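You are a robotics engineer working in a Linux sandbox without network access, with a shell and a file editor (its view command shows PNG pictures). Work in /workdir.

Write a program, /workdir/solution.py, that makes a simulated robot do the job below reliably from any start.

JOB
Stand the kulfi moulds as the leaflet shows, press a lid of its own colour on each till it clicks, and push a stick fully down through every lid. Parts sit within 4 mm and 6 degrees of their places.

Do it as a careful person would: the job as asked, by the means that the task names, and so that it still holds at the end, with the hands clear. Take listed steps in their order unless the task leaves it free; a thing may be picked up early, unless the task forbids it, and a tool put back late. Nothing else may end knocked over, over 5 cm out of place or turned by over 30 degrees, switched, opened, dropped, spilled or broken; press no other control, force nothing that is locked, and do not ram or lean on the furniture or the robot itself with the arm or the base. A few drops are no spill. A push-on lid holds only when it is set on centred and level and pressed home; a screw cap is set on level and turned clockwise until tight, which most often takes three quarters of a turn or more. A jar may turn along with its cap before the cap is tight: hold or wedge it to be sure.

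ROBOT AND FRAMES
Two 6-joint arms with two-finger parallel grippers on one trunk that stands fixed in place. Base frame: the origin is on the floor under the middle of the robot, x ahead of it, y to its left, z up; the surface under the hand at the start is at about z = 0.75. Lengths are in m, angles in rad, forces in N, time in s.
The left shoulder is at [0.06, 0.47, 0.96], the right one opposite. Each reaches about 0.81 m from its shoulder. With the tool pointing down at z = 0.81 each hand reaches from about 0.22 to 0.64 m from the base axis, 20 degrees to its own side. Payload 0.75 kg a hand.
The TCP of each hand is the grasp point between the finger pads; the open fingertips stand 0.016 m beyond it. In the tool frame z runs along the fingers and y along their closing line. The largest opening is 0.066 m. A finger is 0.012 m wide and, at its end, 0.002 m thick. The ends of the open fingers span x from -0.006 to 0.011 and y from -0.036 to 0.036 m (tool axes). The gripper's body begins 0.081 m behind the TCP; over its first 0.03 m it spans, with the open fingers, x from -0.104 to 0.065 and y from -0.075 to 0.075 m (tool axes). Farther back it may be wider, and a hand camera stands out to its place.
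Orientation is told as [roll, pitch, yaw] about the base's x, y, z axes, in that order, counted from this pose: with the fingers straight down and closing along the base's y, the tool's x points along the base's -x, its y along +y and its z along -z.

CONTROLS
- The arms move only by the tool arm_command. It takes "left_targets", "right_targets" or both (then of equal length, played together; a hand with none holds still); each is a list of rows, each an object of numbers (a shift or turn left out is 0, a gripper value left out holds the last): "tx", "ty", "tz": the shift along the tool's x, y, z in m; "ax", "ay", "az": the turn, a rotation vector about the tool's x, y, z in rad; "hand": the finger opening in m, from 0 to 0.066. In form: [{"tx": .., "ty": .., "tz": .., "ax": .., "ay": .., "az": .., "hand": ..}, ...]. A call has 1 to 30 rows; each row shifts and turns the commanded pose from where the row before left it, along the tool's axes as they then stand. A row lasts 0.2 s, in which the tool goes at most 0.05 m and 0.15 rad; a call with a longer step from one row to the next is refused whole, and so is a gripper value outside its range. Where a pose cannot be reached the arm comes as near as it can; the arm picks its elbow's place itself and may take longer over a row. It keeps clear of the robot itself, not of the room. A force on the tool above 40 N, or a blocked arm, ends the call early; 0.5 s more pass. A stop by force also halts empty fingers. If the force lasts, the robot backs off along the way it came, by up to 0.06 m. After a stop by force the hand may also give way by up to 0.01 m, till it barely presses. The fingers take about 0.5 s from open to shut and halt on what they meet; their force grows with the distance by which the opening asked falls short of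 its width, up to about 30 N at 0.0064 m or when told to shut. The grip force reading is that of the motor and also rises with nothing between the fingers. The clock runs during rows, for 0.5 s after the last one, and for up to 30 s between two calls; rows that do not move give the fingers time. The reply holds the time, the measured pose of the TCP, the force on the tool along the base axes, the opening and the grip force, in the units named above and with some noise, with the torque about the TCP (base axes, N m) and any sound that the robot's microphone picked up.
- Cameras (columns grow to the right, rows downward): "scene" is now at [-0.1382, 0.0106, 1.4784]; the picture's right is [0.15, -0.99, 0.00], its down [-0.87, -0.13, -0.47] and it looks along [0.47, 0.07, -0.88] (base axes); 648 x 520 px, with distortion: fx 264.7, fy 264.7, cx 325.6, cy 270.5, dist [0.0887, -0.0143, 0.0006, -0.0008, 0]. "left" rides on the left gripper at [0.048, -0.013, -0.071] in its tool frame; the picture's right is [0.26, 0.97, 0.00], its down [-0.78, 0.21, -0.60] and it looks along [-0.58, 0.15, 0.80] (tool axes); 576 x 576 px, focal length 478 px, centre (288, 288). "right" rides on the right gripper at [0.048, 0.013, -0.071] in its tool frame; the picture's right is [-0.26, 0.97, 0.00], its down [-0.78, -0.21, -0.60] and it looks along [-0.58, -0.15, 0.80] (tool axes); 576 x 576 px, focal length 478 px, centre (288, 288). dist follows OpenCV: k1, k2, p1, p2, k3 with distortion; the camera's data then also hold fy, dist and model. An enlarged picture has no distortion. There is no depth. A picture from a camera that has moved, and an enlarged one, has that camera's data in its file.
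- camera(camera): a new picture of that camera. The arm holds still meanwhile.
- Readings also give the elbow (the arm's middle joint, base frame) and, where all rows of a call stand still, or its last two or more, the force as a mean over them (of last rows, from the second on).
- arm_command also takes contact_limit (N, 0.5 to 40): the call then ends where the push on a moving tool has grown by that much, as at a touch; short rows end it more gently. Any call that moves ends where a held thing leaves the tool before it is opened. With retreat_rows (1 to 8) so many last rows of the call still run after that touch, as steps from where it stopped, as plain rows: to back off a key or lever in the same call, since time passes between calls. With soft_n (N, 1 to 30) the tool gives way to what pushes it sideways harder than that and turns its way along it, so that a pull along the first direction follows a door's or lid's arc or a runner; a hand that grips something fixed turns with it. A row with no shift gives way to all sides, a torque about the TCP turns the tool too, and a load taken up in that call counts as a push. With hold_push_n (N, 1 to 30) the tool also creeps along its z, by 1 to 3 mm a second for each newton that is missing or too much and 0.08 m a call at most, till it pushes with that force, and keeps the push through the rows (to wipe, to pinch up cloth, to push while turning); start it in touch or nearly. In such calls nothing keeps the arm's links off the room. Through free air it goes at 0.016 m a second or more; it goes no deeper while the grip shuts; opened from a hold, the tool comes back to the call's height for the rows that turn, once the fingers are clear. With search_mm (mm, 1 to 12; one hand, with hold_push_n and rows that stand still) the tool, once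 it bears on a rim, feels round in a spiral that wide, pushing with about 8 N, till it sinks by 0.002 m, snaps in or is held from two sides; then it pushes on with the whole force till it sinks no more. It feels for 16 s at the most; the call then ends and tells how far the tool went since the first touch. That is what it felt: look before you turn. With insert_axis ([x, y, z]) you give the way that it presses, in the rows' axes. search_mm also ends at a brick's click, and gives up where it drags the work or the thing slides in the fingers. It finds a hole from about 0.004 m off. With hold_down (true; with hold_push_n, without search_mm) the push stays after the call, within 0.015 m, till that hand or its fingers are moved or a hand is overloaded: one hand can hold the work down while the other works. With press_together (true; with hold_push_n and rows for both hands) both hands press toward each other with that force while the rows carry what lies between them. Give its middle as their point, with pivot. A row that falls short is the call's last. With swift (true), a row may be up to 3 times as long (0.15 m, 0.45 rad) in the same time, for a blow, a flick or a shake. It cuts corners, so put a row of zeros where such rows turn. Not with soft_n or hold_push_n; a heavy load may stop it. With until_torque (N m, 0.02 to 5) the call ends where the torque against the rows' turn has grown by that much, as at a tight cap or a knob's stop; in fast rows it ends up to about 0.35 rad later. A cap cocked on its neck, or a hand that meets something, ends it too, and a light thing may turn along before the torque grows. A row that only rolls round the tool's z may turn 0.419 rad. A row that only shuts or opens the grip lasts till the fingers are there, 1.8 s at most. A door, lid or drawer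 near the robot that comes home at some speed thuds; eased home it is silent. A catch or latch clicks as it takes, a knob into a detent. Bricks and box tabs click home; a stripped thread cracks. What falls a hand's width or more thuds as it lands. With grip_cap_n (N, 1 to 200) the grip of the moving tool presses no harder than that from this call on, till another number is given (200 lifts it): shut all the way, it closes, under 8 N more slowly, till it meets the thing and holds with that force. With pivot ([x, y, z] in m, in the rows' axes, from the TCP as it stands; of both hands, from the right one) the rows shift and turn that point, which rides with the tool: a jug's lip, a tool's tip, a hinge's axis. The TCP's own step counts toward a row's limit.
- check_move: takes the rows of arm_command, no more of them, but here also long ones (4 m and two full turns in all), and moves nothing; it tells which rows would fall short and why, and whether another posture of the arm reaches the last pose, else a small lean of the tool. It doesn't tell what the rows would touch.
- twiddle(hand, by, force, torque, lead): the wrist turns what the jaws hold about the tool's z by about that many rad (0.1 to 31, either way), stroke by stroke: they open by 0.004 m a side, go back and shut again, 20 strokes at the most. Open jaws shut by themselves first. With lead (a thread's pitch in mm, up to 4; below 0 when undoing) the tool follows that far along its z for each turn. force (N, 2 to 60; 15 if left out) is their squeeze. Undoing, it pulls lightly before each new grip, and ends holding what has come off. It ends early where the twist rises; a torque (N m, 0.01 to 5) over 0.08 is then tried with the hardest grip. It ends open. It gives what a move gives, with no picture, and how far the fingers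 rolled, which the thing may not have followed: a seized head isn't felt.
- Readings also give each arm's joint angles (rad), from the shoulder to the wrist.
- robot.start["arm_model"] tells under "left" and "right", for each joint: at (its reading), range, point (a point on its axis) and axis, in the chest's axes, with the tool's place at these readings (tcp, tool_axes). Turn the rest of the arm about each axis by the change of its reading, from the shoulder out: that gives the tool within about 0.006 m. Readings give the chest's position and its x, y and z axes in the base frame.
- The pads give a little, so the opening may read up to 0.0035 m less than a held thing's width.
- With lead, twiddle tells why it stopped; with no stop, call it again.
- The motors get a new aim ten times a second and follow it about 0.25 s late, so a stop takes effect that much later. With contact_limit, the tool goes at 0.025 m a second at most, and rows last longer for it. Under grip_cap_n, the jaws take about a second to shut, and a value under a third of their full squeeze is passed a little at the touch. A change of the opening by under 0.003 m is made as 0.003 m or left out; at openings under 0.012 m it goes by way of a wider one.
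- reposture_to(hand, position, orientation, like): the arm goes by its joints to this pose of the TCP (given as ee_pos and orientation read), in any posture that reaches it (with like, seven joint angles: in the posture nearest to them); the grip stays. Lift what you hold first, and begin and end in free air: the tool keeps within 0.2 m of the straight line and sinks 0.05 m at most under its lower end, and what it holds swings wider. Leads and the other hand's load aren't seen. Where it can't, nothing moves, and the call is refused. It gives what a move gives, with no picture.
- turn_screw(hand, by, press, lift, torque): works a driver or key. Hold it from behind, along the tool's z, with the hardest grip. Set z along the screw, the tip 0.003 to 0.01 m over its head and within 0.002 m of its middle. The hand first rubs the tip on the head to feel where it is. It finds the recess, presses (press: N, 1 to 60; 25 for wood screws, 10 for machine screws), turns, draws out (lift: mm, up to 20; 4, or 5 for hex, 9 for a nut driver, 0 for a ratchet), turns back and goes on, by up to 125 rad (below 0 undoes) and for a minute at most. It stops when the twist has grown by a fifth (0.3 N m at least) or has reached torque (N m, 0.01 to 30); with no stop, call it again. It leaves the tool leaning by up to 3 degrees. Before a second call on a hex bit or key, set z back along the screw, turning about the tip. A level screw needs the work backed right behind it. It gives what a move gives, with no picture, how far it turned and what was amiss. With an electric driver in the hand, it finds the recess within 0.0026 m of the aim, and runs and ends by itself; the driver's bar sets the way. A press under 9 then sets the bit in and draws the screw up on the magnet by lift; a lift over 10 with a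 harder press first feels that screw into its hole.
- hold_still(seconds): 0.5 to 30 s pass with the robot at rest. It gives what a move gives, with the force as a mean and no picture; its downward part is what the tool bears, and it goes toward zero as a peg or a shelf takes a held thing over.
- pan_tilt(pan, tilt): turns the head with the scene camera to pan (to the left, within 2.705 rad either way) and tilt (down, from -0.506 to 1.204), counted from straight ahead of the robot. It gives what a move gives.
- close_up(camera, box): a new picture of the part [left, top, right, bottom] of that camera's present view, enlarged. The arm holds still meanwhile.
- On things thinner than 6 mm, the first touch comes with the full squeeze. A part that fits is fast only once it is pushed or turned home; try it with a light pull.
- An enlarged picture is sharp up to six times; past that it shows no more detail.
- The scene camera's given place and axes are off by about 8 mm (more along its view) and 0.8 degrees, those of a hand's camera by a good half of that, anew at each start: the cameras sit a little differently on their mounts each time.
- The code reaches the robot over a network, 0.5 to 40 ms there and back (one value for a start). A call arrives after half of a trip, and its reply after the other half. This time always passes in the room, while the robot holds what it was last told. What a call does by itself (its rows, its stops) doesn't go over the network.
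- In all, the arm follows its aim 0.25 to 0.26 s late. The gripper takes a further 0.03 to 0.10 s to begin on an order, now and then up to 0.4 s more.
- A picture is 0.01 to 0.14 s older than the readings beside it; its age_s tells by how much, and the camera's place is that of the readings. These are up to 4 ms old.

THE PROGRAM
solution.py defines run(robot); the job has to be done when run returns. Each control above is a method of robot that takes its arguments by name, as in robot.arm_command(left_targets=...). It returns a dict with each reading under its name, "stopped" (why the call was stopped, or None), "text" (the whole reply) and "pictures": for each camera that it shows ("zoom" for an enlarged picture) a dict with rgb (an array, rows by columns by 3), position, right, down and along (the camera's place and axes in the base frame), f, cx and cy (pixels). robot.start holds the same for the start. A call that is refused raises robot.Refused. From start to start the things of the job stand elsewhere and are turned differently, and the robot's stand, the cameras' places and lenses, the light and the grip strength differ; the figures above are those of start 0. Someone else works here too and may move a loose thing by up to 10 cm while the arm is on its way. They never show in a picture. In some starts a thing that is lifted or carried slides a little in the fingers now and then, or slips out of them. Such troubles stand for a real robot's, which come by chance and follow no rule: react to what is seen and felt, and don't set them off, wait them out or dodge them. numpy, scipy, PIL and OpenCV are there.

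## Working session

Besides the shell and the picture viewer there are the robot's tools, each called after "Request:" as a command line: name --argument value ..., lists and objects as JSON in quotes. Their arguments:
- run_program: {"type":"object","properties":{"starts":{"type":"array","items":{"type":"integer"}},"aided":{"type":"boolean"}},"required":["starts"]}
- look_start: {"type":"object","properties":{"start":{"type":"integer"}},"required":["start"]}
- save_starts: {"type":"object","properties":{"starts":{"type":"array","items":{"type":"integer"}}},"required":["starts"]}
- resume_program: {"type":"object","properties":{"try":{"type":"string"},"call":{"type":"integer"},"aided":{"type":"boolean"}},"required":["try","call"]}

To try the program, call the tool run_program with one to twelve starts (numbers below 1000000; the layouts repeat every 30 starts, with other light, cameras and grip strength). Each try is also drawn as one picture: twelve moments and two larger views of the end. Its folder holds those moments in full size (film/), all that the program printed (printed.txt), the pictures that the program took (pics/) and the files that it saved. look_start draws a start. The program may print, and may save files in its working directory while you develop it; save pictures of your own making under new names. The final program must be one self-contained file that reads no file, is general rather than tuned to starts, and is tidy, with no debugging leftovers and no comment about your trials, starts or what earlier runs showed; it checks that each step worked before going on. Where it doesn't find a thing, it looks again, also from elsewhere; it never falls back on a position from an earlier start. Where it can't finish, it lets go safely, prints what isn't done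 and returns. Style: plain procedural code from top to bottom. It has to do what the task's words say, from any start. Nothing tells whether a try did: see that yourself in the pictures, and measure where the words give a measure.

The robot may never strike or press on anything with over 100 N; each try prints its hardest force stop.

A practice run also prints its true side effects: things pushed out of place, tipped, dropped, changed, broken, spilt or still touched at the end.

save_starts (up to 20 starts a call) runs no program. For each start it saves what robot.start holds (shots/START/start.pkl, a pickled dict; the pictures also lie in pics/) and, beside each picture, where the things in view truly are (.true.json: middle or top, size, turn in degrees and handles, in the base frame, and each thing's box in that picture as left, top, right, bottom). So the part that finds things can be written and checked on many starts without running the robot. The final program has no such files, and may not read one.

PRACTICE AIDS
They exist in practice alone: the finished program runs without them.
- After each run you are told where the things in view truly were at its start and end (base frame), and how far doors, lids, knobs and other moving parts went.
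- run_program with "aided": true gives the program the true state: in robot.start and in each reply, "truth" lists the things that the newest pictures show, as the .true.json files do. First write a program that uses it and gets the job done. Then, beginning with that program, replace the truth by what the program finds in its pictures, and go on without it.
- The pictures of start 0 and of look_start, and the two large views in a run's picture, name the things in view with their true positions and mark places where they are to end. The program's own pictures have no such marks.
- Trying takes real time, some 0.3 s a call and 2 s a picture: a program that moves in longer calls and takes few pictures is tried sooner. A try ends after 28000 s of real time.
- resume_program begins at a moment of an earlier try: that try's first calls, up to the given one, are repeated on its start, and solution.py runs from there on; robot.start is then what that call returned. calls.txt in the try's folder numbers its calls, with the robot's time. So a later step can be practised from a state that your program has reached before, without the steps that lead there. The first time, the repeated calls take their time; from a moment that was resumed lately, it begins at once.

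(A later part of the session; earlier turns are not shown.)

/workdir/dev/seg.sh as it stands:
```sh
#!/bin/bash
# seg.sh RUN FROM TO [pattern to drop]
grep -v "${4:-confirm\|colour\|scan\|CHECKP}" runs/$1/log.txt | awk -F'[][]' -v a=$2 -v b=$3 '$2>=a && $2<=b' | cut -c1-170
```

```bash
cd /workdir && dev/seg.sh 021_start44 461 495 | cut -c1-150; grep -h "STICK" -B4 runs/021_start53/log.txt | cut -c1-150; grep -h "settle" runs/021_start*/log.txt | awk '{print $3,$4}' | sort | uniq -c | tr '\n' ';'
```

```text
[461] STEP lid near right 0 True
[461] PLAN stick None left 36 1.951 [-1.0 -0.5 0.8 0.1 0.6 -0.1] False
[464] look l 320 0.775 [ 0.3 0.5 -0.9 1.9 -5.9 -2.8] [0.2 0.2 0.4]
[464] refit stick 64 0.875 [ 0.9 -0.9 0.0 -1.4 0.8 -0.0] [1.1 1.2 1.0]
[467] look l 106 0.7925 [-0.3 0.6 0.2 -6.4 2.3 3.4] [0.3 0.3 0.6]
[467] refit stick 64 0.9844 [-2.4 2.3 -0.0 2.5 -2.1 0.0] [0.7 0.7 1.0]
[470] settle True 3 [ 0.1 -0.3 0.4]
[473] held True 37 0.8919 [ 0.4 -1.2  0.0 -2.5 -23.6  4.9] [0.8 0.9 1.5]
[475] refit rack 1057 0.7219 [-0.0 -0.1 0.0 0.0 -0.1 1.0] [0.2 0.1 0.2]
[476] look l 80 0.825 [-0.3 -1.3 -1.5 -0.8 2.3 11.2] [1.6 0.9 1.6]
[476] refit lid 130 0.9692 [ 0.9 0.3 0.0 -0.0 0.1 -0.0] [0.3 0.2 0.2]
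[476] refit lid 0 0 [0.0 0.0 0.0 0.0 0.0 0.0] [2.0 2.0 1.0]
[476] held True 37 0.9459 [-0.1 0.1 0.0 0.7 -0.7 3.9] [1.0 0.5 1.5]
[476] held False 43 0.9767 [ 0.9 -1.2 -2.5 -1.2 -1.7 -0.5] [1.7 0.5 1.0]
[476] hover 0 True [-7.4 4.0 20.9] grip [ -0.6 -0.3  1.8 -20.5 -13.6  3.3]
[476] TRUTH bamboo stick est-true [13.4 -6.8 -0.6] base [15.2 -7.4 -1.0] tilt 1 est tilt 0.6296 [0.898, 1.033]
[483] settle True 7 [-0.7 0.0 0.3]
[485] look l 109 0.8257 [ 0.2 -1.1 -0.0 2.3 1.4 3.3] [1.0 0.5 1.1]
[485] refit lid 117 0.9573 [-0.1 -0.1 -0.0 -0.0 0.1 -0.0] [0.3 0.1 0.2]
[485] refit lid 4 0 [0.0 0.0 0.0 0.0 0.0 0.0] [2.0 2.0 1.0]
[485] held True 39 0.9744 [-0.0 0.0 0.0 0.4 -0.1 4.2] [0.8 0.4 1.0]
[485] held False 44 0.9318 [ 1.1 -0.8 -1.4 -0.3 4.4 -1.6] [1.0 0.4 0.5]
[485] hover 1 True [ 0.5 0.4 -0.7] grip [ -0.9 -0.1  2.5 -22.5 -9.6 -0.5]
[485] TRUTH bamboo stick est-true [13.7 -7.0 -2.2] base [15.1 -7.5 -1.0] tilt 1 est tilt 0.07984 [0.878, 1.013]
[486] lower [-0.3 2.2 -3.3]
[487] lower [-0.2 -0.9 1.5]
[488] lower [-0.2 -0.6 0.2]
[491] CAP
[501] look r 77 0.8571 [ 0.3  0.6 -1.5  2.5 -11.7  5.8] [0.8 0.4 0.5]
[501] refit stick 38 1 [ -2.6 -1.3  2.0 -15.2 11.3 -0.0] [1.4 0.7 1.0]
[501] sits [-2.6 -1.3 2.0] 1.086
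[501] TRUTH bamboo stick est-true [ 4.6 10.2 2.5] base None tilt 1 est tilt 1.086 [0.782, 0.917]
[501] STICK True
      1 False 7;    114 True 1;     60 True 2;     44 True 3;     21 True 4;     13 True 5;     13 True 6;     16 True 7;
```

```bash
cd /workdir && ls && wc -l src/* dev/* && cat build.sh && cat src/a_head.py src/b_parts.py src/c_vis.py
```

```text
__pycache__
build.sh
dev
pics
runs
shots
solution.py
src
start0
tab.py
    38 src/a_head.py
   105 src/b_parts.py
   168 src/c_vis.py
   197 src/d_arm.py
   113 src/e_room.py
   172 src/f_look.py
   195 src/f_survey.py
    63 src/g_plan.py
   223 src/h_act.py
   134 src/i_job.py
    23 dev/an1.py
    23 dev/an2.py
    14 dev/an3.py
    38 dev/base.py
    21 dev/fake.py
    31 dev/geo0.py
    60 dev/hooks.py
    22 dev/kin0.py
    36 dev/lib.py
    11 dev/mont.py
    15 dev/resume.py
     3 dev/seg.sh
     5 dev/sm.sh
    16 dev/t1.py
    13 dev/t10.py
    14 dev/t11.py
     3 dev/t12.py
    19 dev/t13.py
    12 dev/t14.py
    13 dev/t15.py
    36 dev/t2.py
    45 dev/t3.py
    20 dev/t4.py
    14 dev/t5.py
     7 dev/t5b.py
    35 dev/t6.py
    20 dev/t7.py
    30 dev/t8.py
    33 dev/t8b.py
     9 dev/t9.py
    55 dev/vis0.py
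    43 dev/x1.py
    56 dev/x2.py
    11 dev/x3.py
    13 dev/x4.py
    33 dev/x5.py
  2260 total
#!/bin/bash
# usage: build.sh [experiment file]
cat src/[a-y]_*.py dev/hooks.py "$@" > solution.py
python3 -m py_compile solution.py
import cv2
import numpy as np
from scipy.spatial.transform import Rotation

MM = 0.001
DEG = np.pi / 180
UP = np.array([0.0, 0.0, 1.0])


# ---------------------------------------------------------------- frames

def frame(position=(0, 0, 0), axes=np.eye(3)):
    T = np.eye(4)
    T[:3, :3], T[:3, 3] = axes, position
    return T


def turn(vector):
    return cv2.Rodrigues(np.array(vector, float))[0]


def apply(T, points):
    return np.asarray(points) @ T[:3, :3].T + T[:3, 3]


def twist(x, pivot):
    """The rigid motion with shift x[:3] and rotation vector x[3:] about pivot."""
    R = turn(x[3:])
    return frame(pivot + x[:3] - R @ pivot, R)


def twist_of(T, pivot):
    return np.r_[apply(T, pivot) - pivot, Rotation.from_matrix(T[:3, :3]).as_rotvec()]


def spread(*sigmas):
    return np.diag(np.square(sigmas))


# ---------------------------------------------------------------- the parts
# A part is a dict with its kind and its pose; the origin lies under its middle and z points up.

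BOARD = 0.759       # datum for all heights; the head's camera and both arms are corrected to it
# Round parts: walls as (z0, r0, z1, r1); rings on a wall, on a top face and where the colour shows as (z, r).
ROUND = {
    "mould": {"height": 0.100, "radius": 0.023, "paint": [(0.077, 0.022), (0.070, 0.021)],
              "walls": [(0.001, 0.0111, 0.085, 0.023), (0.085, 0.023, 0.099, 0.023)],
              "wall rings": [(0.0833, 0.0228), (0.0634, 0.0201), (0.0, 0.011)], "top rings": [(0.100, 0.0224)]},
    "lid": {"height": 0.014, "radius": 0.0263, "paint": [(0.007, 0.0263), (0.014, 0.021), (0.017, 0.0081)],
            "walls": [(0.001, 0.0263, 0.013, 0.0263)],
            "wall rings": [(0.0, 0.0263)], "top rings": [(0.014, 0.0263), (0.020, 0.0081), (0.020, 0.0055)]},
    "stick": {"height": 0.135, "radius": 0.00275,
              "walls": [(0.003, 0.00275, 0.132, 0.00275)],
              "wall rings": [(0.0003, 0.0018)] * 3, "top rings": [(0.135, 0.0016)]},
}
# Boxes: half length, half width and height.
BOXES = {"rack": (0.082, 0.125, 0.060), "mould block": (0.075, 0.115, 0.045), "stick block": (0.030, 0.120, 0.041),
         "leaflet": (0.072, 0.2105, 0.264)}
# The rack's holes and the leaflet's discs, in the order of the leaflet's steps: left to right, far before near.
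HOLES = np.array([[x, y, 0] for y in (0.078, 0, -0.078) for x in (0.039, -0.039)])
DISCS = np.array([[x, y, 0] for y in (-0.1228, -0.1514, -0.1800) for x in (0.0787, 0.0501)])
CARD = frame((-0.072, 0, 0), turn([0, -60.6 * DEG, 0]))
# What the blocks hold at first, and where.
SOCKETS = {"mould block": ("mould", [[x, y, 0] for x in (-0.04, 0.04) for y in (-0.075, 0, 0.075)]),
           "stick block": ("stick", [[0, y, 0.006] for y in np.linspace(0.1, -0.1, 6)])}
# How high each part's foot stands above the board when it is home, and the height of the lid's boss.
HOME = {"mould": 0.003, "lid": 0.091, "stick": 0.023}
BOSS = 0.020


def part_height(part):
    return BOXES[part["kind"]][2] if part["kind"] in BOXES else ROUND[part["kind"]]["height"]


def arc(centre, radius, middle=0.0, half=np.pi, bright=0):
    """Edge points on a level circle; a row holds the point, the tangent and whether it is a thin bright line."""
    count = max(2, int(half * np.sqrt(radius) * 100))
    a = middle + half * ((np.arange(count) + 0.5) * 2 / count - 1)
    zero = np.zeros(count)
    return np.c_[centre + radius * np.c_[np.cos(a), np.sin(a), zero], -np.sin(a), np.cos(a), zero, zero + bright]


def line(start, end, step=0.003):
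    start, way = np.array(start), np.subtract(end, start)
    count = max(2, int(np.linalg.norm(way) / step))
    share = (np.arange(count)[:, None] + 0.5) / count
    return np.c_[start + share * way, np.tile(way / np.linalg.norm(way), (count, 1)), np.zeros(count)]


def shifted(edges, T):
    return np.c_[apply(T, edges[:, :3]), edges[:, 3:6] @ T[:3, :3].T, edges[:, 6:]]


def box_edges(kind):
    length, width, top = BOXES[kind]
    if kind == "leaflet":
        corners = np.array([[0.3, width, 0], [0, width, 0], [0, -width, 0], [0.3, -width, 0]])
        edges = [line(corners[k - 1], corners[k], 0.01) for k in range(4)] + [arc(disc, 0.0096)[::2] for disc in DISCS]
        return shifted(np.concatenate(edges), CARD)
    corners = np.array([[1, 1, 1], [-1, 1, 1], [-1, -1, 1], [1, -1, 1]]) * [length, width, top]
    edges = [line(corners[k - 1], corners[k], 0.007) for k in range(4)]
    if kind == "rack":
        edges += [arc(hole + UP * top, 0.0206) for hole in HOLES]
    return np.concatenate(edges)


def shape_edges(kind, eye):
    """The edges of a part in its own frame, as they show from eye."""
    if kind in BOXES:
        return box_edges(kind)
    shape, edges = ROUND[kind], []
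    bearing, distance = np.arctan2(eye[1], eye[0]), np.hypot(eye[0], eye[1])
    for z0, r0, z1, r1 in shape["walls"]:
        half = np.arccos(np.clip((r0 + (r1 - r0) * (eye[2] - z0) / (z1 - z0)) / distance, -1, 1))
        for a in (bearing - half, bearing + half):
            edges.append(line([r0 * np.cos(a), r0 * np.sin(a), z0], [r1 * np.cos(a), r1 * np.sin(a), z1]))
    half = np.arccos(min(1, shape["radius"] / distance))
    edges += [arc(UP * z, r, bearing, 0.85 * half) for z, r in shape["wall rings"]]
    for z, r in shape["top rings"]:
        if eye[2] - z > 0.1 * distance:
            edges.append(arc(UP * z, r, bright=kind == "mould"))
        elif r > 0.02:
            edges.append(arc(UP * z, shape["radius"], bearing, half))
    return np.concatenate(edges)


def hidden(points, eye, part):
    """Which points the part hides from eye."""
    card = part["kind"] == "leaflet"
    into = np.linalg.inv(part["pose"] @ CARD @ frame((0.15, 0, 0)) if card else part["pose"])
    points = apply(into, points)
    ray = apply(into, eye) - points + 1e-9
    if part["kind"] in BOXES:
        size = np.array((0.15, BOXES["leaflet"][1], 0) if card else BOXES[part["kind"]]) + MM
        shares = np.sort([(size - points) / ray, (size * [-1, -1, 0] - points) / ray], axis=0)
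        return np.maximum(shares[0].max(1), 0) < np.minimum(shares[1].min(1), 1)
    shape = ROUND[part["kind"]]
    ends = np.sort(np.clip((np.array([[-MM, shape["height"] + MM]]) - points[:, 2:]) / ray[:, 2:], 0, 1), axis=1)
    share = np.clip(-(points[:, :2] * ray[:, :2]).sum(1) / (ray[:, :2] ** 2).sum(1), ends[:, 0], ends[:, 1])
    nearest = points + share[:, None] * ray
    radius = np.interp(nearest[:, 2], shape["walls"][0][0::2], shape["walls"][0][1::2])
    return (ends[:, 1] > ends[:, 0]) & (np.hypot(nearest[:, 0], nearest[:, 1]) < radius + 1.5 * MM)


# ---------------------------------------------------------------- edges in pictures

EDGE_NOISE = 1.5    # pixels
MODEL_ERROR = 0.4 * MM
RANDOM = np.random.default_rng(0)


def make_view(picture):
    u, _, vt = np.linalg.svd(np.array([picture["right"], picture["down"], picture["along"]], float).T)
    return {"pose": frame(picture["position"], u @ vt), "f": picture["f"],
            "centre": np.array([picture["cx"], picture["cy"]]) - 0.5,
            "image": cv2.GaussianBlur(picture["rgb"].astype(np.float32), (0, 0), 0.9),
            "mask": np.zeros(picture["rgb"].shape[:2], np.uint8)}


def project(view, points):
    d = (points - view["pose"][:3, 3]) @ view["pose"][:3, :3]
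    return d[..., :2] / np.maximum(d[..., 2:], 1e-3) * view["f"] + view["centre"]


def in_picture(view, pixels, margin=3):
    rows, columns = view["image"].shape[:2]
    return ((pixels >= margin) & (pixels < [columns - 1 - margin, rows - 1 - margin])).all(-1)


def sample(image, pixels):
    return cv2.remap(image, pixels.astype(np.float32), None, cv2.INTER_LINEAR, borderMode=cv2.BORDER_REPLICATE)


def normals(view, edges):
    pixels = project(view, edges[:, :3])
    along = project(view, edges[:, :3] + 1e-5 * edges[:, 3:6]) - pixels
    along /= np.linalg.norm(along, axis=1, keepdims=True) + 1e-12
    return pixels, along[:, ::-1] * [1, -1]


def edge_maps(view):
    """How clearly each pixel lies on an edge, for eight directions."""
    if "maps" not in view:
        gx, gy = (cv2.Sobel(view["image"], cv2.CV_32F, k, 1 - k) / 8 for k in (1, 0))
        xx, xy, yy = (gx * gx).sum(2), (gx * gy).sum(2), (gy * gy).sum(2)
        view["maps"] = []
        for angle in np.arange(8) * np.pi / 8:
            across = (xx + yy) / 2 + (xx - yy) / 2 * float(np.cos(2 * angle)) + xy * float(np.sin(2 * angle))
            clear = np.sqrt(np.maximum(across, 0)) - 1.8 * np.sqrt(np.maximum(xx + yy - across, 0))
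            view["maps"].append(np.clip((clear - 1) / 6, 0, 1))
    return view["maps"]


def match_scores(view, edges, points, slack):
    """Mean edge evidence for many trial placements (points) of the same edges, within slack pixels."""
    slack = int(np.clip(round(slack), 1, 12))
    if slack not in view:
        size = np.ones((slack | 1, slack | 1), np.uint8)
        wide = [cv2.GaussianBlur(cv2.dilate(m, size), (0, 0), slack / 2) for m in edge_maps(view)]
        view[slack] = np.array([m - 0.7 * cv2.blur(m, (6 * slack + 9,) * 2) for m in wide])
    across = normals(view, edges)[1]
    direction = np.round(np.arctan2(across[:, 1], across[:, 0]) * 8 / np.pi).astype(int) % 8
    pixels = project(view, points)
    seen = in_picture(view, pixels, 0)
    index = np.where(seen[..., None], pixels + 0.5, 0).astype(int)
    return (view[slack][direction, index[..., 1], index[..., 0]] * seen).mean(-1)


def find_edges(view, edges, reach):
    """For each model point the offset, along its normal, of the best edge within reach pixels."""
    pixels, across = normals(view, edges)
    offsets = np.arange(-reach - 0.5, reach + 0.6, 0.5)

    def profile(shift):
        line = pixels[:, None] + (offsets + shift)[..., None] * across[:, None]
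        along = 1.5 * (across[:, ::-1] * [1, -1])[:, None]
        return sum(sample(view["image"], line + k * along) for k in (-1, 0, 1)) / 3

    response = np.linalg.norm(profile(0.75) - profile(-0.75), axis=2)
    if edges[:, 6].any():
        distance = np.linalg.norm(edges[:, :3] - view["pose"][:3, 3], axis=1, keepdims=True)
        flank = np.clip(view["f"] * MM / distance, 2, 7)
        bright = profile(0).min(2) - (profile(flank).min(2) + profile(-flank).min(2)) / 2
        response = np.where(edges[:, 6:7] > 0, bright, response)
    inner = response[:, 1:-1]
    peak = (inner >= response[:, :-2]) & (inner > response[:, 2:]) & (inner > 6)
    merit = peak * np.sqrt(np.clip(inner, 0, 60)) * np.exp(-0.5 * (offsets[1:-1] / reach) ** 2)
    best, rows = merit.argmax(1) + 1, np.arange(len(edges))
    low, top, high = (response[rows, best + k] for k in (-1, 0, 1))
    offset = offsets[best] + 0.25 * np.clip((high - low) / np.maximum(2 * top - low - high, 1e-6), -1, 1)
    return offset, peak.any(1) * np.clip(top / 20, 0, 1), across


def outline_of(view, parts, others=()):
    """For fit: a function that gives the visible edges of parts that have moved as one among the others."""
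    def outline(motion):
        eye = apply(np.linalg.inv(motion), view["pose"][:3, 3])
        owned = [shifted(shape_edges(part["kind"], apply(np.linalg.inv(part["pose"]), eye)), part["pose"])
                 for part in parts] + [np.zeros((0, 7))]
        owner = np.concatenate([np.full(len(edges), k) for k, edges in enumerate(owned)])
        edges = np.concatenate(owned)
        keep = np.ones(len(edges), bool)
        for k, part in enumerate(parts):
            keep &= (owner == k) | ~hidden(edges[:, :3], eye, part)
        edges = shifted(edges[keep], motion)
        keep = in_picture(view, project(view, edges[:, :3]))
        for part in others:
            keep &= ~hidden(edges[:, :3], view["pose"][:3, 3], part)
        column, row = project(view, edges[keep, :3]).astype(int).T
        return edges[keep][view["mask"][row, column] == 0]
    return outline


def search(view, edges, pivot, prior):
    """A rough twist of the edges onto the picture's, by narrowing a cloud of guesses."""
    edges = edges[::max(1, len(edges) // 130)]
    lever = edges[:, :3] - pivot
    pixel = np.median(np.linalg.norm(edges[:, :3] - view["pose"][:3, 3], axis=1)) / view["f"]
    root, whiten = np.linalg.cholesky(prior), np.linalg.inv(prior)
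    guesses, size = np.zeros((1, 6)), 1.0
    while True:
        steps = RANDOM.standard_normal((2500, 6)) @ root.T * size
        blur = np.sqrt(np.mean((steps[:50, None, :3] + np.cross(steps[:50, None, 3:], lever)) ** 2)) / pixel
        guesses = np.r_[guesses, guesses[RANDOM.integers(len(guesses), size=len(steps))] + steps]
        points = edges[:, :3] + guesses[:, None, :3] + np.cross(guesses[:, None, 3:], lever)
        score = match_scores(view, edges, points, blur / 2.5) - 0.002 * ((guesses @ whiten) * guesses).sum(1)
        guesses = guesses[np.argsort(-score)[:30]]
        if blur < 4:
            return guesses[0]
        size *= 0.45


def fit(view, outline, pivot, prior, rough=True):
    """Lay a model on a picture. outline(motion) gives the model's visible edges after that motion.

    Returns the motion, the covariance of its twist about pivot, and the share of edge points that were found.
    """
    edges = outline(np.eye(4))
    if len(edges) < 12:
        return np.eye(4), prior, 0.0
    x = search(view, edges, pivot, prior) if rough else np.zeros(6)
    whiten = np.linalg.inv(prior)
    grain = np.clip(MODEL_ERROR * view["f"] / np.median(np.linalg.norm(edges[:, :3] - view["pose"][:3, 3], axis=1)), 1, 2.5)
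    for reach in np.maximum((7, 5, 3, 2, 2), np.round(2 * grain)):
        edges = outline(twist(x, pivot))
        if len(edges) < 12:
            return np.eye(4), prior, 0.0
        offset, strength, across = find_edges(view, edges, reach)
        d = (edges[:, :3] - view["pose"][:3, 3]) @ view["pose"][:3, :3]
        slope = np.c_[across, -(across * d[:, :2]).sum(1) / d[:, 2]] * view["f"] / d[:, 2:] @ view["pose"][:3, :3].T
        J = np.c_[slope, np.cross(edges[:, :3] - pivot - x[:3], slope)]
        step = np.zeros(6)
        for scale in (reach, reach / 2, reach / 3, reach / 4):
            weight = strength / (1 + ((offset - J @ step) / scale) ** 2) ** 2 / EDGE_NOISE ** 2
            covariance = np.linalg.inv(J.T @ (J * weight[:, None]) + whiten)
            step = covariance @ (J.T @ (weight * offset) - whiten @ x)
        x = x + step
    found = (strength > 0) & (np.abs(offset - J @ step) < grain)
    return twist(x, pivot), covariance, found.mean()


def colour_at(view, points):
    """The name of the colour at those points, or None if too few of them show one."""
    if len(points) < 5:
        return None
    hue, saturation, _ = cv2.cvtColor(sample(view["image"], project(view, points)[None]) / 255, cv2.COLOR_RGB2HSV)[0].T
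    if np.mean(saturation > 0.25) < 0.3:
        return None
    hue = np.median((hue[saturation > 0.25] + 140) % 360 - 140)
    note('colour', float(hue))
    return "pink" if hue < 14 else "yellow" if hue < 64 else "green"
```

```bash
cd /workdir && cat src/d_arm.py src/e_room.py
```

```text
# ---------------------------------------------------------------- the arms

SHOULDERS = {"left": np.array([0.06, 0.47, 0.96]), "right": np.array([0.06, -0.47, 0.96])}
LINKS = (0.30587, 0.300, 0.19975)
JOINT_AXES = np.eye(3)[[2, 1, 1, 0, 1, 0]]
JOINT_ZEROS = np.array([0, -1.3752, -0.195, 0, 0, 0])
JOINT_SIGNS = {"left": np.array([-1, 1, 1, -1, 1, -1]), "right": np.ones(6)}
STIFFNESS = np.array([43, 265, 227, 10.4, 37, 10.4])
FRICTION = np.array([4.5, 10, 8, 1.5, 2.5, 5.5]) * 1e-3
JOINT_RANGES = np.array([[-2.0, -3.0, 0.27, -2.6, 0.2, -2.9], [2.0, 0.2, 2.75, 2.6, 2.15, 2.9]])
LEAST_BEND, EASY_BEND = 0.25, 0.5
DOWN = np.diag([-1.0, 1.0, -1.0])
OPEN = 0.066
PAD = np.array([0.003, 0.0, 0.008])
# What is estimated for each arm, with its spread: joint offsets, a shift of the whole arm,
# a twist that varies with the posture, and the twist of a held part in the fingers.
ERRORS = np.array([0.015, 0.01, 0.015, 0.035, 0.03, 0.035] + [0.013, 0.013, 0.008] + [0.0025] * 3 + [0.015] * 3
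                  + [0.0015, 0.0005, 0.0015, 0.04, 0.04, 0.03])
POSTURE, GRIP = slice(9, 15), slice(15, 21)


def kinematics(side, q):
    """The TCP's pose at joint angles q, and the Jacobian."""
    R, point, axes, points = np.eye(3), SHOULDERS[side], [], []
    for axis, angle, length in zip(JOINT_AXES, q, (0, LINKS[0], LINKS[1], 0, LINKS[2], 0)):
        axes.append(R @ axis)
        points.append(point)
        R = R @ turn(axis * angle)
        point = point + length * R[:, 0]
    return frame(point, R[:, ::-1] * [-1, 1, 1]), np.c_[np.cross(axes, point - np.array(points)), axes].T


def error_map(J):
    return np.c_[J, np.eye(6)[:, :3], np.eye(6), np.zeros((6, 6))]


def true_pose(arm, q=None):
    pose, J = kinematics(arm["side"], arm["q"] if q is None else q)
    return twist(error_map(J) @ arm["error"], pose[:3, 3]) @ pose


def grip_of(arm):
    """The pose of the held part in the tool frame."""
    return twist(arm["error"][GRIP], PAD) @ arm["grip"]


def pose_gap(target, pose):
    return twist_of(target @ np.linalg.inv(pose), pose[:3, 3])


def wrist_of(side, pose):
    return pose[:3, 3] - LINKS[2] * pose[:3, 2] - SHOULDERS[side]


def joints_at(side, pose):
    """Joint angles for a pose of the TCP, with the elbow up and the wrist bent the way it starts."""
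    wrist, upper, fore = wrist_of(side, pose), LINKS[0], LINKS[1]
    bend = np.arccos(np.clip((wrist @ wrist - upper ** 2 - fore ** 2) / (2 * upper * fore), -1, np.cos(LEAST_BEND)))
    swing = np.arctan2(wrist[1], wrist[0])
    lift = -np.arctan2(wrist[2], np.hypot(*wrist[:2])) - np.arctan2(fore * np.sin(bend), upper + fore * np.cos(bend))
    rest = (turn(UP * swing) @ turn([0, lift + bend, 0])).T @ (pose[:3, 2::-1] * [1, 1, -1])
    return np.array([swing, lift, bend, np.arctan2(rest[1, 0], -rest[2, 0]), np.arccos(np.clip(rest[0, 0], -1, 1)),
                     np.arctan2(rest[0, 1], rest[0, 2])])


def solve(arm, target, rounds=4):
    """Joint angles that bring the TCP truly to target, or as near as the elbow allows."""
    q = joints_at(arm["side"], target)
    for _ in range(rounds):
        q = joints_at(arm["side"], kinematics(arm["side"], q)[0] @ np.linalg.inv(true_pose(arm, q)) @ target)
    return q


def workable(q, margin=0.0):
    """Whether the joints are in their ranges, with elbow and wrist not so straight that they can't be steered."""
    return bool(((q > JOINT_RANGES[0] + margin) & (q < JOINT_RANGES[1] - margin)).all())


def read_pose(reply, side):
    return frame(reply[side + "_ee_pos"], Rotation.from_euler("xyz", reply[side + "_orientation"]).as_matrix() @ DOWN)


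def take_pose(arm, pose):
    """Bring the arm's joint angles in line with a pose reading."""
    near, J = kinematics(arm["side"], arm["q"])
    A = J * np.array([5, 5, 5, 1, 1, 1])[:, None]
    arm["q"] = arm["q"] + np.linalg.solve(A.T @ A + 0.02 * np.eye(6), A.T @ (pose_gap(pose, near) * [5, 5, 5, 1, 1, 1]))


def take_reading(arm, reply):
    side = arm["side"]
    arm["q"] = np.delete(reply[side + "_joint angles"], 2) * JOINT_SIGNS[side] + JOINT_ZEROS
    take_pose(arm, read_pose(reply, side))
    arm["opening"] = reply[side + "_gripper_width"]
    arm["clicks"] += any(word in text for text in reply.get("text", "").splitlines() if text.startswith("heard")
                         for word in ("snap", "click"))


def make_arm(robot, side):
    mount = np.linalg.inv(read_pose(robot.start, side)) @ make_view(robot.start["pictures"][side])["pose"]
    arm = {"side": side, "aim": read_pose(robot.start, side), "stated mount": mount, "mount": mount,
           "holds": None, "parked": False, "clicks": 0,
           "error": np.zeros(21), "error spread": spread(*ERRORS), "lean": np.zeros(6),
           "lag": np.c_[np.zeros(6), FRICTION], "lag spread": np.array([spread(0.005, f / 4) for f in FRICTION])}
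    take_reading(arm, robot.start)
    arm["seen at"] = arm["aim"]
    return arm


def learn_lag(arm, miss, distance):
    """Each joint rests at a bias plus or minus a friction band behind its aim; refine both from the miss."""
    for j in range(6):
        h = np.array([1, arm["lean"][j]])
        P = arm["lag spread"][j] + spread(FRICTION[j] * 0.08 + 0.01 * distance, FRICTION[j] * 0.02)
        gain = P @ h / (h @ P @ h + (0.001 + FRICTION[j] * 0.15) ** 2)
        arm["lag"][j] += gain * miss[j]
        arm["lag spread"][j] = P - np.outer(gain, h @ P)
    arm["lag"][:, 1] = np.clip(arm["lag"][:, 1], FRICTION / 3, FRICTION * 1.8)


def drive(robot, arm, path, free=True, push=None):
    """Send the joints along path; push gives a downward force for each step. Returns whether nothing stopped it."""
    rows, before, start, arm["parked"] = [], arm["q"], arm["q"], False
    for k, q in enumerate(path):
        load = kinematics(arm["side"], q)[1][2] * -push[k] / STIFFNESS if push is not None else 0
        arm["lean"] = np.clip(arm["lean"] + (q - before + load) / 0.001, -1, 1)
        aim = kinematics(arm["side"], q + arm["lag"][:, 0] + arm["lag"][:, 1] * arm["lean"] + load)[0]
        step = twist_of(np.linalg.inv(arm["aim"]) @ aim, np.zeros(3))
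        parts = int(max(np.linalg.norm(step[:3]) / 0.048, np.linalg.norm(step[3:]) / 0.145)) + 1
        for n in range(parts):
            shift = turn(-step[3:] * n / parts) @ step[:3] / parts
            rows.append(dict(zip(("tx", "ty", "tz", "ax", "ay", "az"), np.r_[shift, step[3:] / parts].tolist())))
        arm["aim"], before = aim, q
    for first in range(0, len(rows), 30):
        if not command(robot, arm, rows[first:first + 30]):
            return False
    if free:
        learn_lag(arm, np.clip(path[-1] - arm["q"], -0.015, 0.015), np.abs(arm["q"] - start).max())
    return True


def command(robot, arm, rows):
    """Run the rows. Returns whether they ran in full; if not, the arm's aim starts anew from where it is."""
    reply = robot.arm_command(**{arm["side"] + "_targets": rows})
    take_reading(arm, reply)
    if reply["stopped"] or arm["side"] + " hand out of reach" in reply["text"]:
        arm["aim"], arm["lean"] = read_pose(reply, arm["side"]), np.zeros(6)
        arm["lag spread"][:, 0, 0] += 0.005 ** 2
        return False
    return True


def set_fingers(robot, arm, opening):
    command(robot, arm, [{"hand": float(opening)}, {}])


def between(arm, start, end, share):
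    """A pose on the way from start to end that swings about the shoulder and never turns the hand right round."""
    shoulder, ends = SHOULDERS[arm["side"]], []
    for pose in (start, end):
        x, y, z = pose[:3, 3] - shoulder
        bearing = np.arctan2(y, x)
        closing = turn(-UP * bearing) @ pose[:3, 1]
        yaw = bearing + np.arctan2(-closing[0], closing[1])
        ends.append(np.r_[np.hypot(x, y), z, bearing, yaw, cv2.Rodrigues(turn(-UP * yaw) @ pose[:3, :3] @ DOWN)[0][:, 0]])
    radius, z, bearing, yaw, *lean = ends[0] + share * (ends[1] - ends[0])
    return frame(shoulder + turn(UP * bearing) @ [radius, 0, z], turn(UP * yaw) @ turn(lean) @ DOWN)


def leg(arm, first, last, pace):
    """Joint angles from first to last, easing in and out, with steps of about pace."""
    start, end = true_pose(arm, first), true_pose(arm, last)
    length = max(np.linalg.norm(end[:3, 3] - start[:3, 3]), 0.3 * np.abs(last - first)[3:].max())
    count = int(np.ceil(length / pace + 1.2 * min(length / pace, 2)))
    shares = (1 - np.cos(np.pi * np.arange(1, count) / max(count, 1))) / 2
    return [solve(arm, between(arm, start, end, share)) for share in shares] + [last]


def move(robot, arm, target, pace=0.012, free=True):
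    return drive(robot, arm, leg(arm, arm["q"], solve(arm, target), pace), free)


def miss_at(arm, target, point):
    return apply(true_pose(arm), point) - apply(target, point)


def settle(robot, arm, target, tolerance, point=(0, 0, 0)):
    """Move till the point (tool frame) is within tolerance of where it lies at target; height counts half."""
    for _ in range(7):
        if np.linalg.norm(miss_at(arm, target, point) * [1, 1, 0.5]) < tolerance \
                and np.linalg.norm(pose_gap(target, true_pose(arm))[3:5]) < DEG:
            return True
        if not move(robot, arm, target):
            return False
    return np.linalg.norm(miss_at(arm, target, point)) < 3 * tolerance


# ---------------------------------------------------------------- keeping clear of things

def finger_points(opening, side):
    """Points along the edges of one finger, in the tool frame."""
    sections = np.array([[16, -1.4, 8.7, 0, 2], [0, -6.6, 11.7, 1.5, 8.4], [-35, -20, 23, 5, 24], [-52, -28, 28, 6, 27]])
    z = np.array([16, 8, 0, -12, -24, -35, -44, -52])
    low, high, inner, outer = (np.interp(-z, -sections[:, 0], sections[:, k]) for k in range(1, 5))
    points = np.concatenate([np.c_[x, y, z] for x in (low, high) for y in (inner, outer)]) * MM
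    return (points + [0, opening / 2, 0]) * [1, side, 1]


def hand_points(arm, opening):
    """Points on the outside of the hand and of what it holds, in the tool frame."""
    camera = np.copysign(13, arm["mount"][1, 3])
    body = [(x, y, z) for x, z in ((20, -73), (-18, -73), (0, -73), (31, -95), (-38, -95)) for y in np.linspace(-76, 76, 13)]
    body += [(x, camera + y, z) for x, z in ((48, -69), (63, -76), (62, -88), (45, -92)) for y in (-11, 0, 11)]
    body += [(x, y, z) for x, z in ((25, -120), (25, -150), (25, -200), (-75, -95), (-112, -100)) for y in (-25, 0, 25)]
    return np.concatenate([finger_points(opening, 1), finger_points(opening, -1), np.array(body) * MM])


def held_points(kind, grip):
    walls = ROUND[kind]["walls"][0]
    return apply(grip, np.concatenate([arc(UP * z, np.interp(z, walls[::2], walls[1::2]))[::4, :3]
                                       for z in np.linspace(0, ROUND[kind]["height"], 4)]))


def obstacles(world, *apart):
    """Upright prisms, as rows of x, y, yaw, half length, half width, corner radius and top."""
    rows = [[0, 0, 0, 0, 0, 0, BOARD - 1]]
    for part in without(standing(world), apart):
        T = part["pose"]
        if part["kind"] in BOXES:
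            length, width, height = BOXES[part["kind"]]
            rows.append([T[0, 3], T[1, 3], np.arctan2(T[1, 0], T[0, 0]), length, width, 0, T[2, 3] + height])
        else:
            shape = ROUND[part["kind"]]
            axis = T[:3, 2] * shape["top rings"][-1][0]
            middle = T[:3, 3] + axis / 2
            top = middle[2] + abs(axis[2]) / 2 + shape["radius"] * np.hypot(T[0, 2], T[1, 2])
            rows.append([*middle[:2], np.arctan2(axis[1], axis[0]), np.hypot(*axis[:2]) / 2, 0, shape["radius"], top])
    return np.array(rows)


def clearance(points, prisms):
    x, y, yaw, length, width, radius, top = prisms.T
    dx, dy = points[:, :1] - x, points[:, 1:2] - y
    along, across = np.abs(dx * np.cos(yaw) + dy * np.sin(yaw)) - length, np.abs(dy * np.cos(yaw) - dx * np.sin(yaw)) - width
    aside = np.hypot(np.maximum(along, 0), np.maximum(across, 0)) - radius
    return np.hypot(np.maximum(aside, 0), np.maximum(points[:, 2:] - top, 0)).min()


def raised(pose, height):
    return frame(UP * height) @ pose


def within_reach(arm, pose):
    """The pose, drawn in toward the shoulder as far as the elbow needs."""
    wrist = wrist_of(arm["side"], pose)
    reach = np.sqrt(LINKS[0] ** 2 + LINKS[1] ** 2 + 2 * LINKS[0] * LINKS[1] * np.cos(EASY_BEND))
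    excess = max(0, 1 - np.sqrt(max(reach ** 2 - wrist[2] ** 2, 0)) / np.hypot(wrist[0], wrist[1]))
    return frame(-excess * wrist * [1, 1, 0]) @ pose


def travel(robot, world, arm, end):
    """Go to the pose end: up, across at the lowest height that is clear of everything and suits the joints, and down."""
    points, prisms = hand_points(arm, arm["opening"]), obstacles(world)
    if arm["holds"]:
        points = np.r_[points, held_points(arm["holds"]["kind"], grip_of(arm))]
    start, margin, route = true_pose(arm), 0.018 + np.sqrt(arm["error spread"][8, 8]), None
    for height in min(start[2, 3], end[2, 3]) + np.arange(0, 0.4, 0.015):
        corners = [within_reach(arm, raised(pose, height - pose[2, 3])) if height > pose[2, 3] else pose
                   for pose in (start, end)]
        poses = [between(arm, *corners, share) for share in np.linspace(0, 1, 25)]
        if all(clearance(apply(pose, points), prisms) > margin for pose in poses):
            smooth = all(workable(solve(arm, pose, 1)) for pose in poses[1:-1])
            route = corners if smooth or not route else route
            if smooth:
                break
    if not route:
        return False
    stops = [arm["q"]] + [solve(arm, pose) for pose in (*route, end)]
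    path = [q for k, pace in enumerate((0.02, 0.03, 0.018)) for q in leg(arm, stops[k], stops[k + 1], pace)]
    return drive(robot, arm, path)


def tool_pose(point, yaw, tilt):
    """The TCP's pose with the pads at point and the fingers leaning by tilt toward yaw."""
    R = turn(UP * yaw) @ turn([0, -tilt, 0]) @ DOWN
    return frame(point - R @ PAD, R)


def stance(arm, point, tilt, opening, rise, prisms, margin=0.15):
    """The cost and pose of the best way to have the pads at point and to move straight up from there by rise."""
    points, best = hand_points(arm, opening), (np.inf, None)
    bearing = np.arctan2(*(point - SHOULDERS[arm["side"]])[1::-1])
    for swivel in np.array([0, 15, -15, 30, -30, 45, -45, 60, -60, 75, -75, 90, -90, 105, -105, 120, -120]) * DEG:
        pose = tool_pose(point, bearing + swivel, tilt)
        outside = apply(pose, points)
        room = min(clearance(outside, prisms), outside[points[:, 2] < -0.06, 2].min() - BOARD)
        cost = swivel ** 2 + (max(0, 0.02 - room) / 0.005) ** 2
        if room < 0.006 or cost > best[0]:
            continue
        for height in (rise, 0):
            q = solve(arm, raised(pose, height), 1)
            cost += (max(0, 0.75 - q[2]) / 0.16) ** 2 + (max(0, 0.6 - q[4]) / 0.2) ** 2 + 0.6 * q[3] ** 2
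            if not workable(q, margin):
                cost = np.inf
                break
        if cost < best[0]:
            best = (cost, pose)
    return best
```

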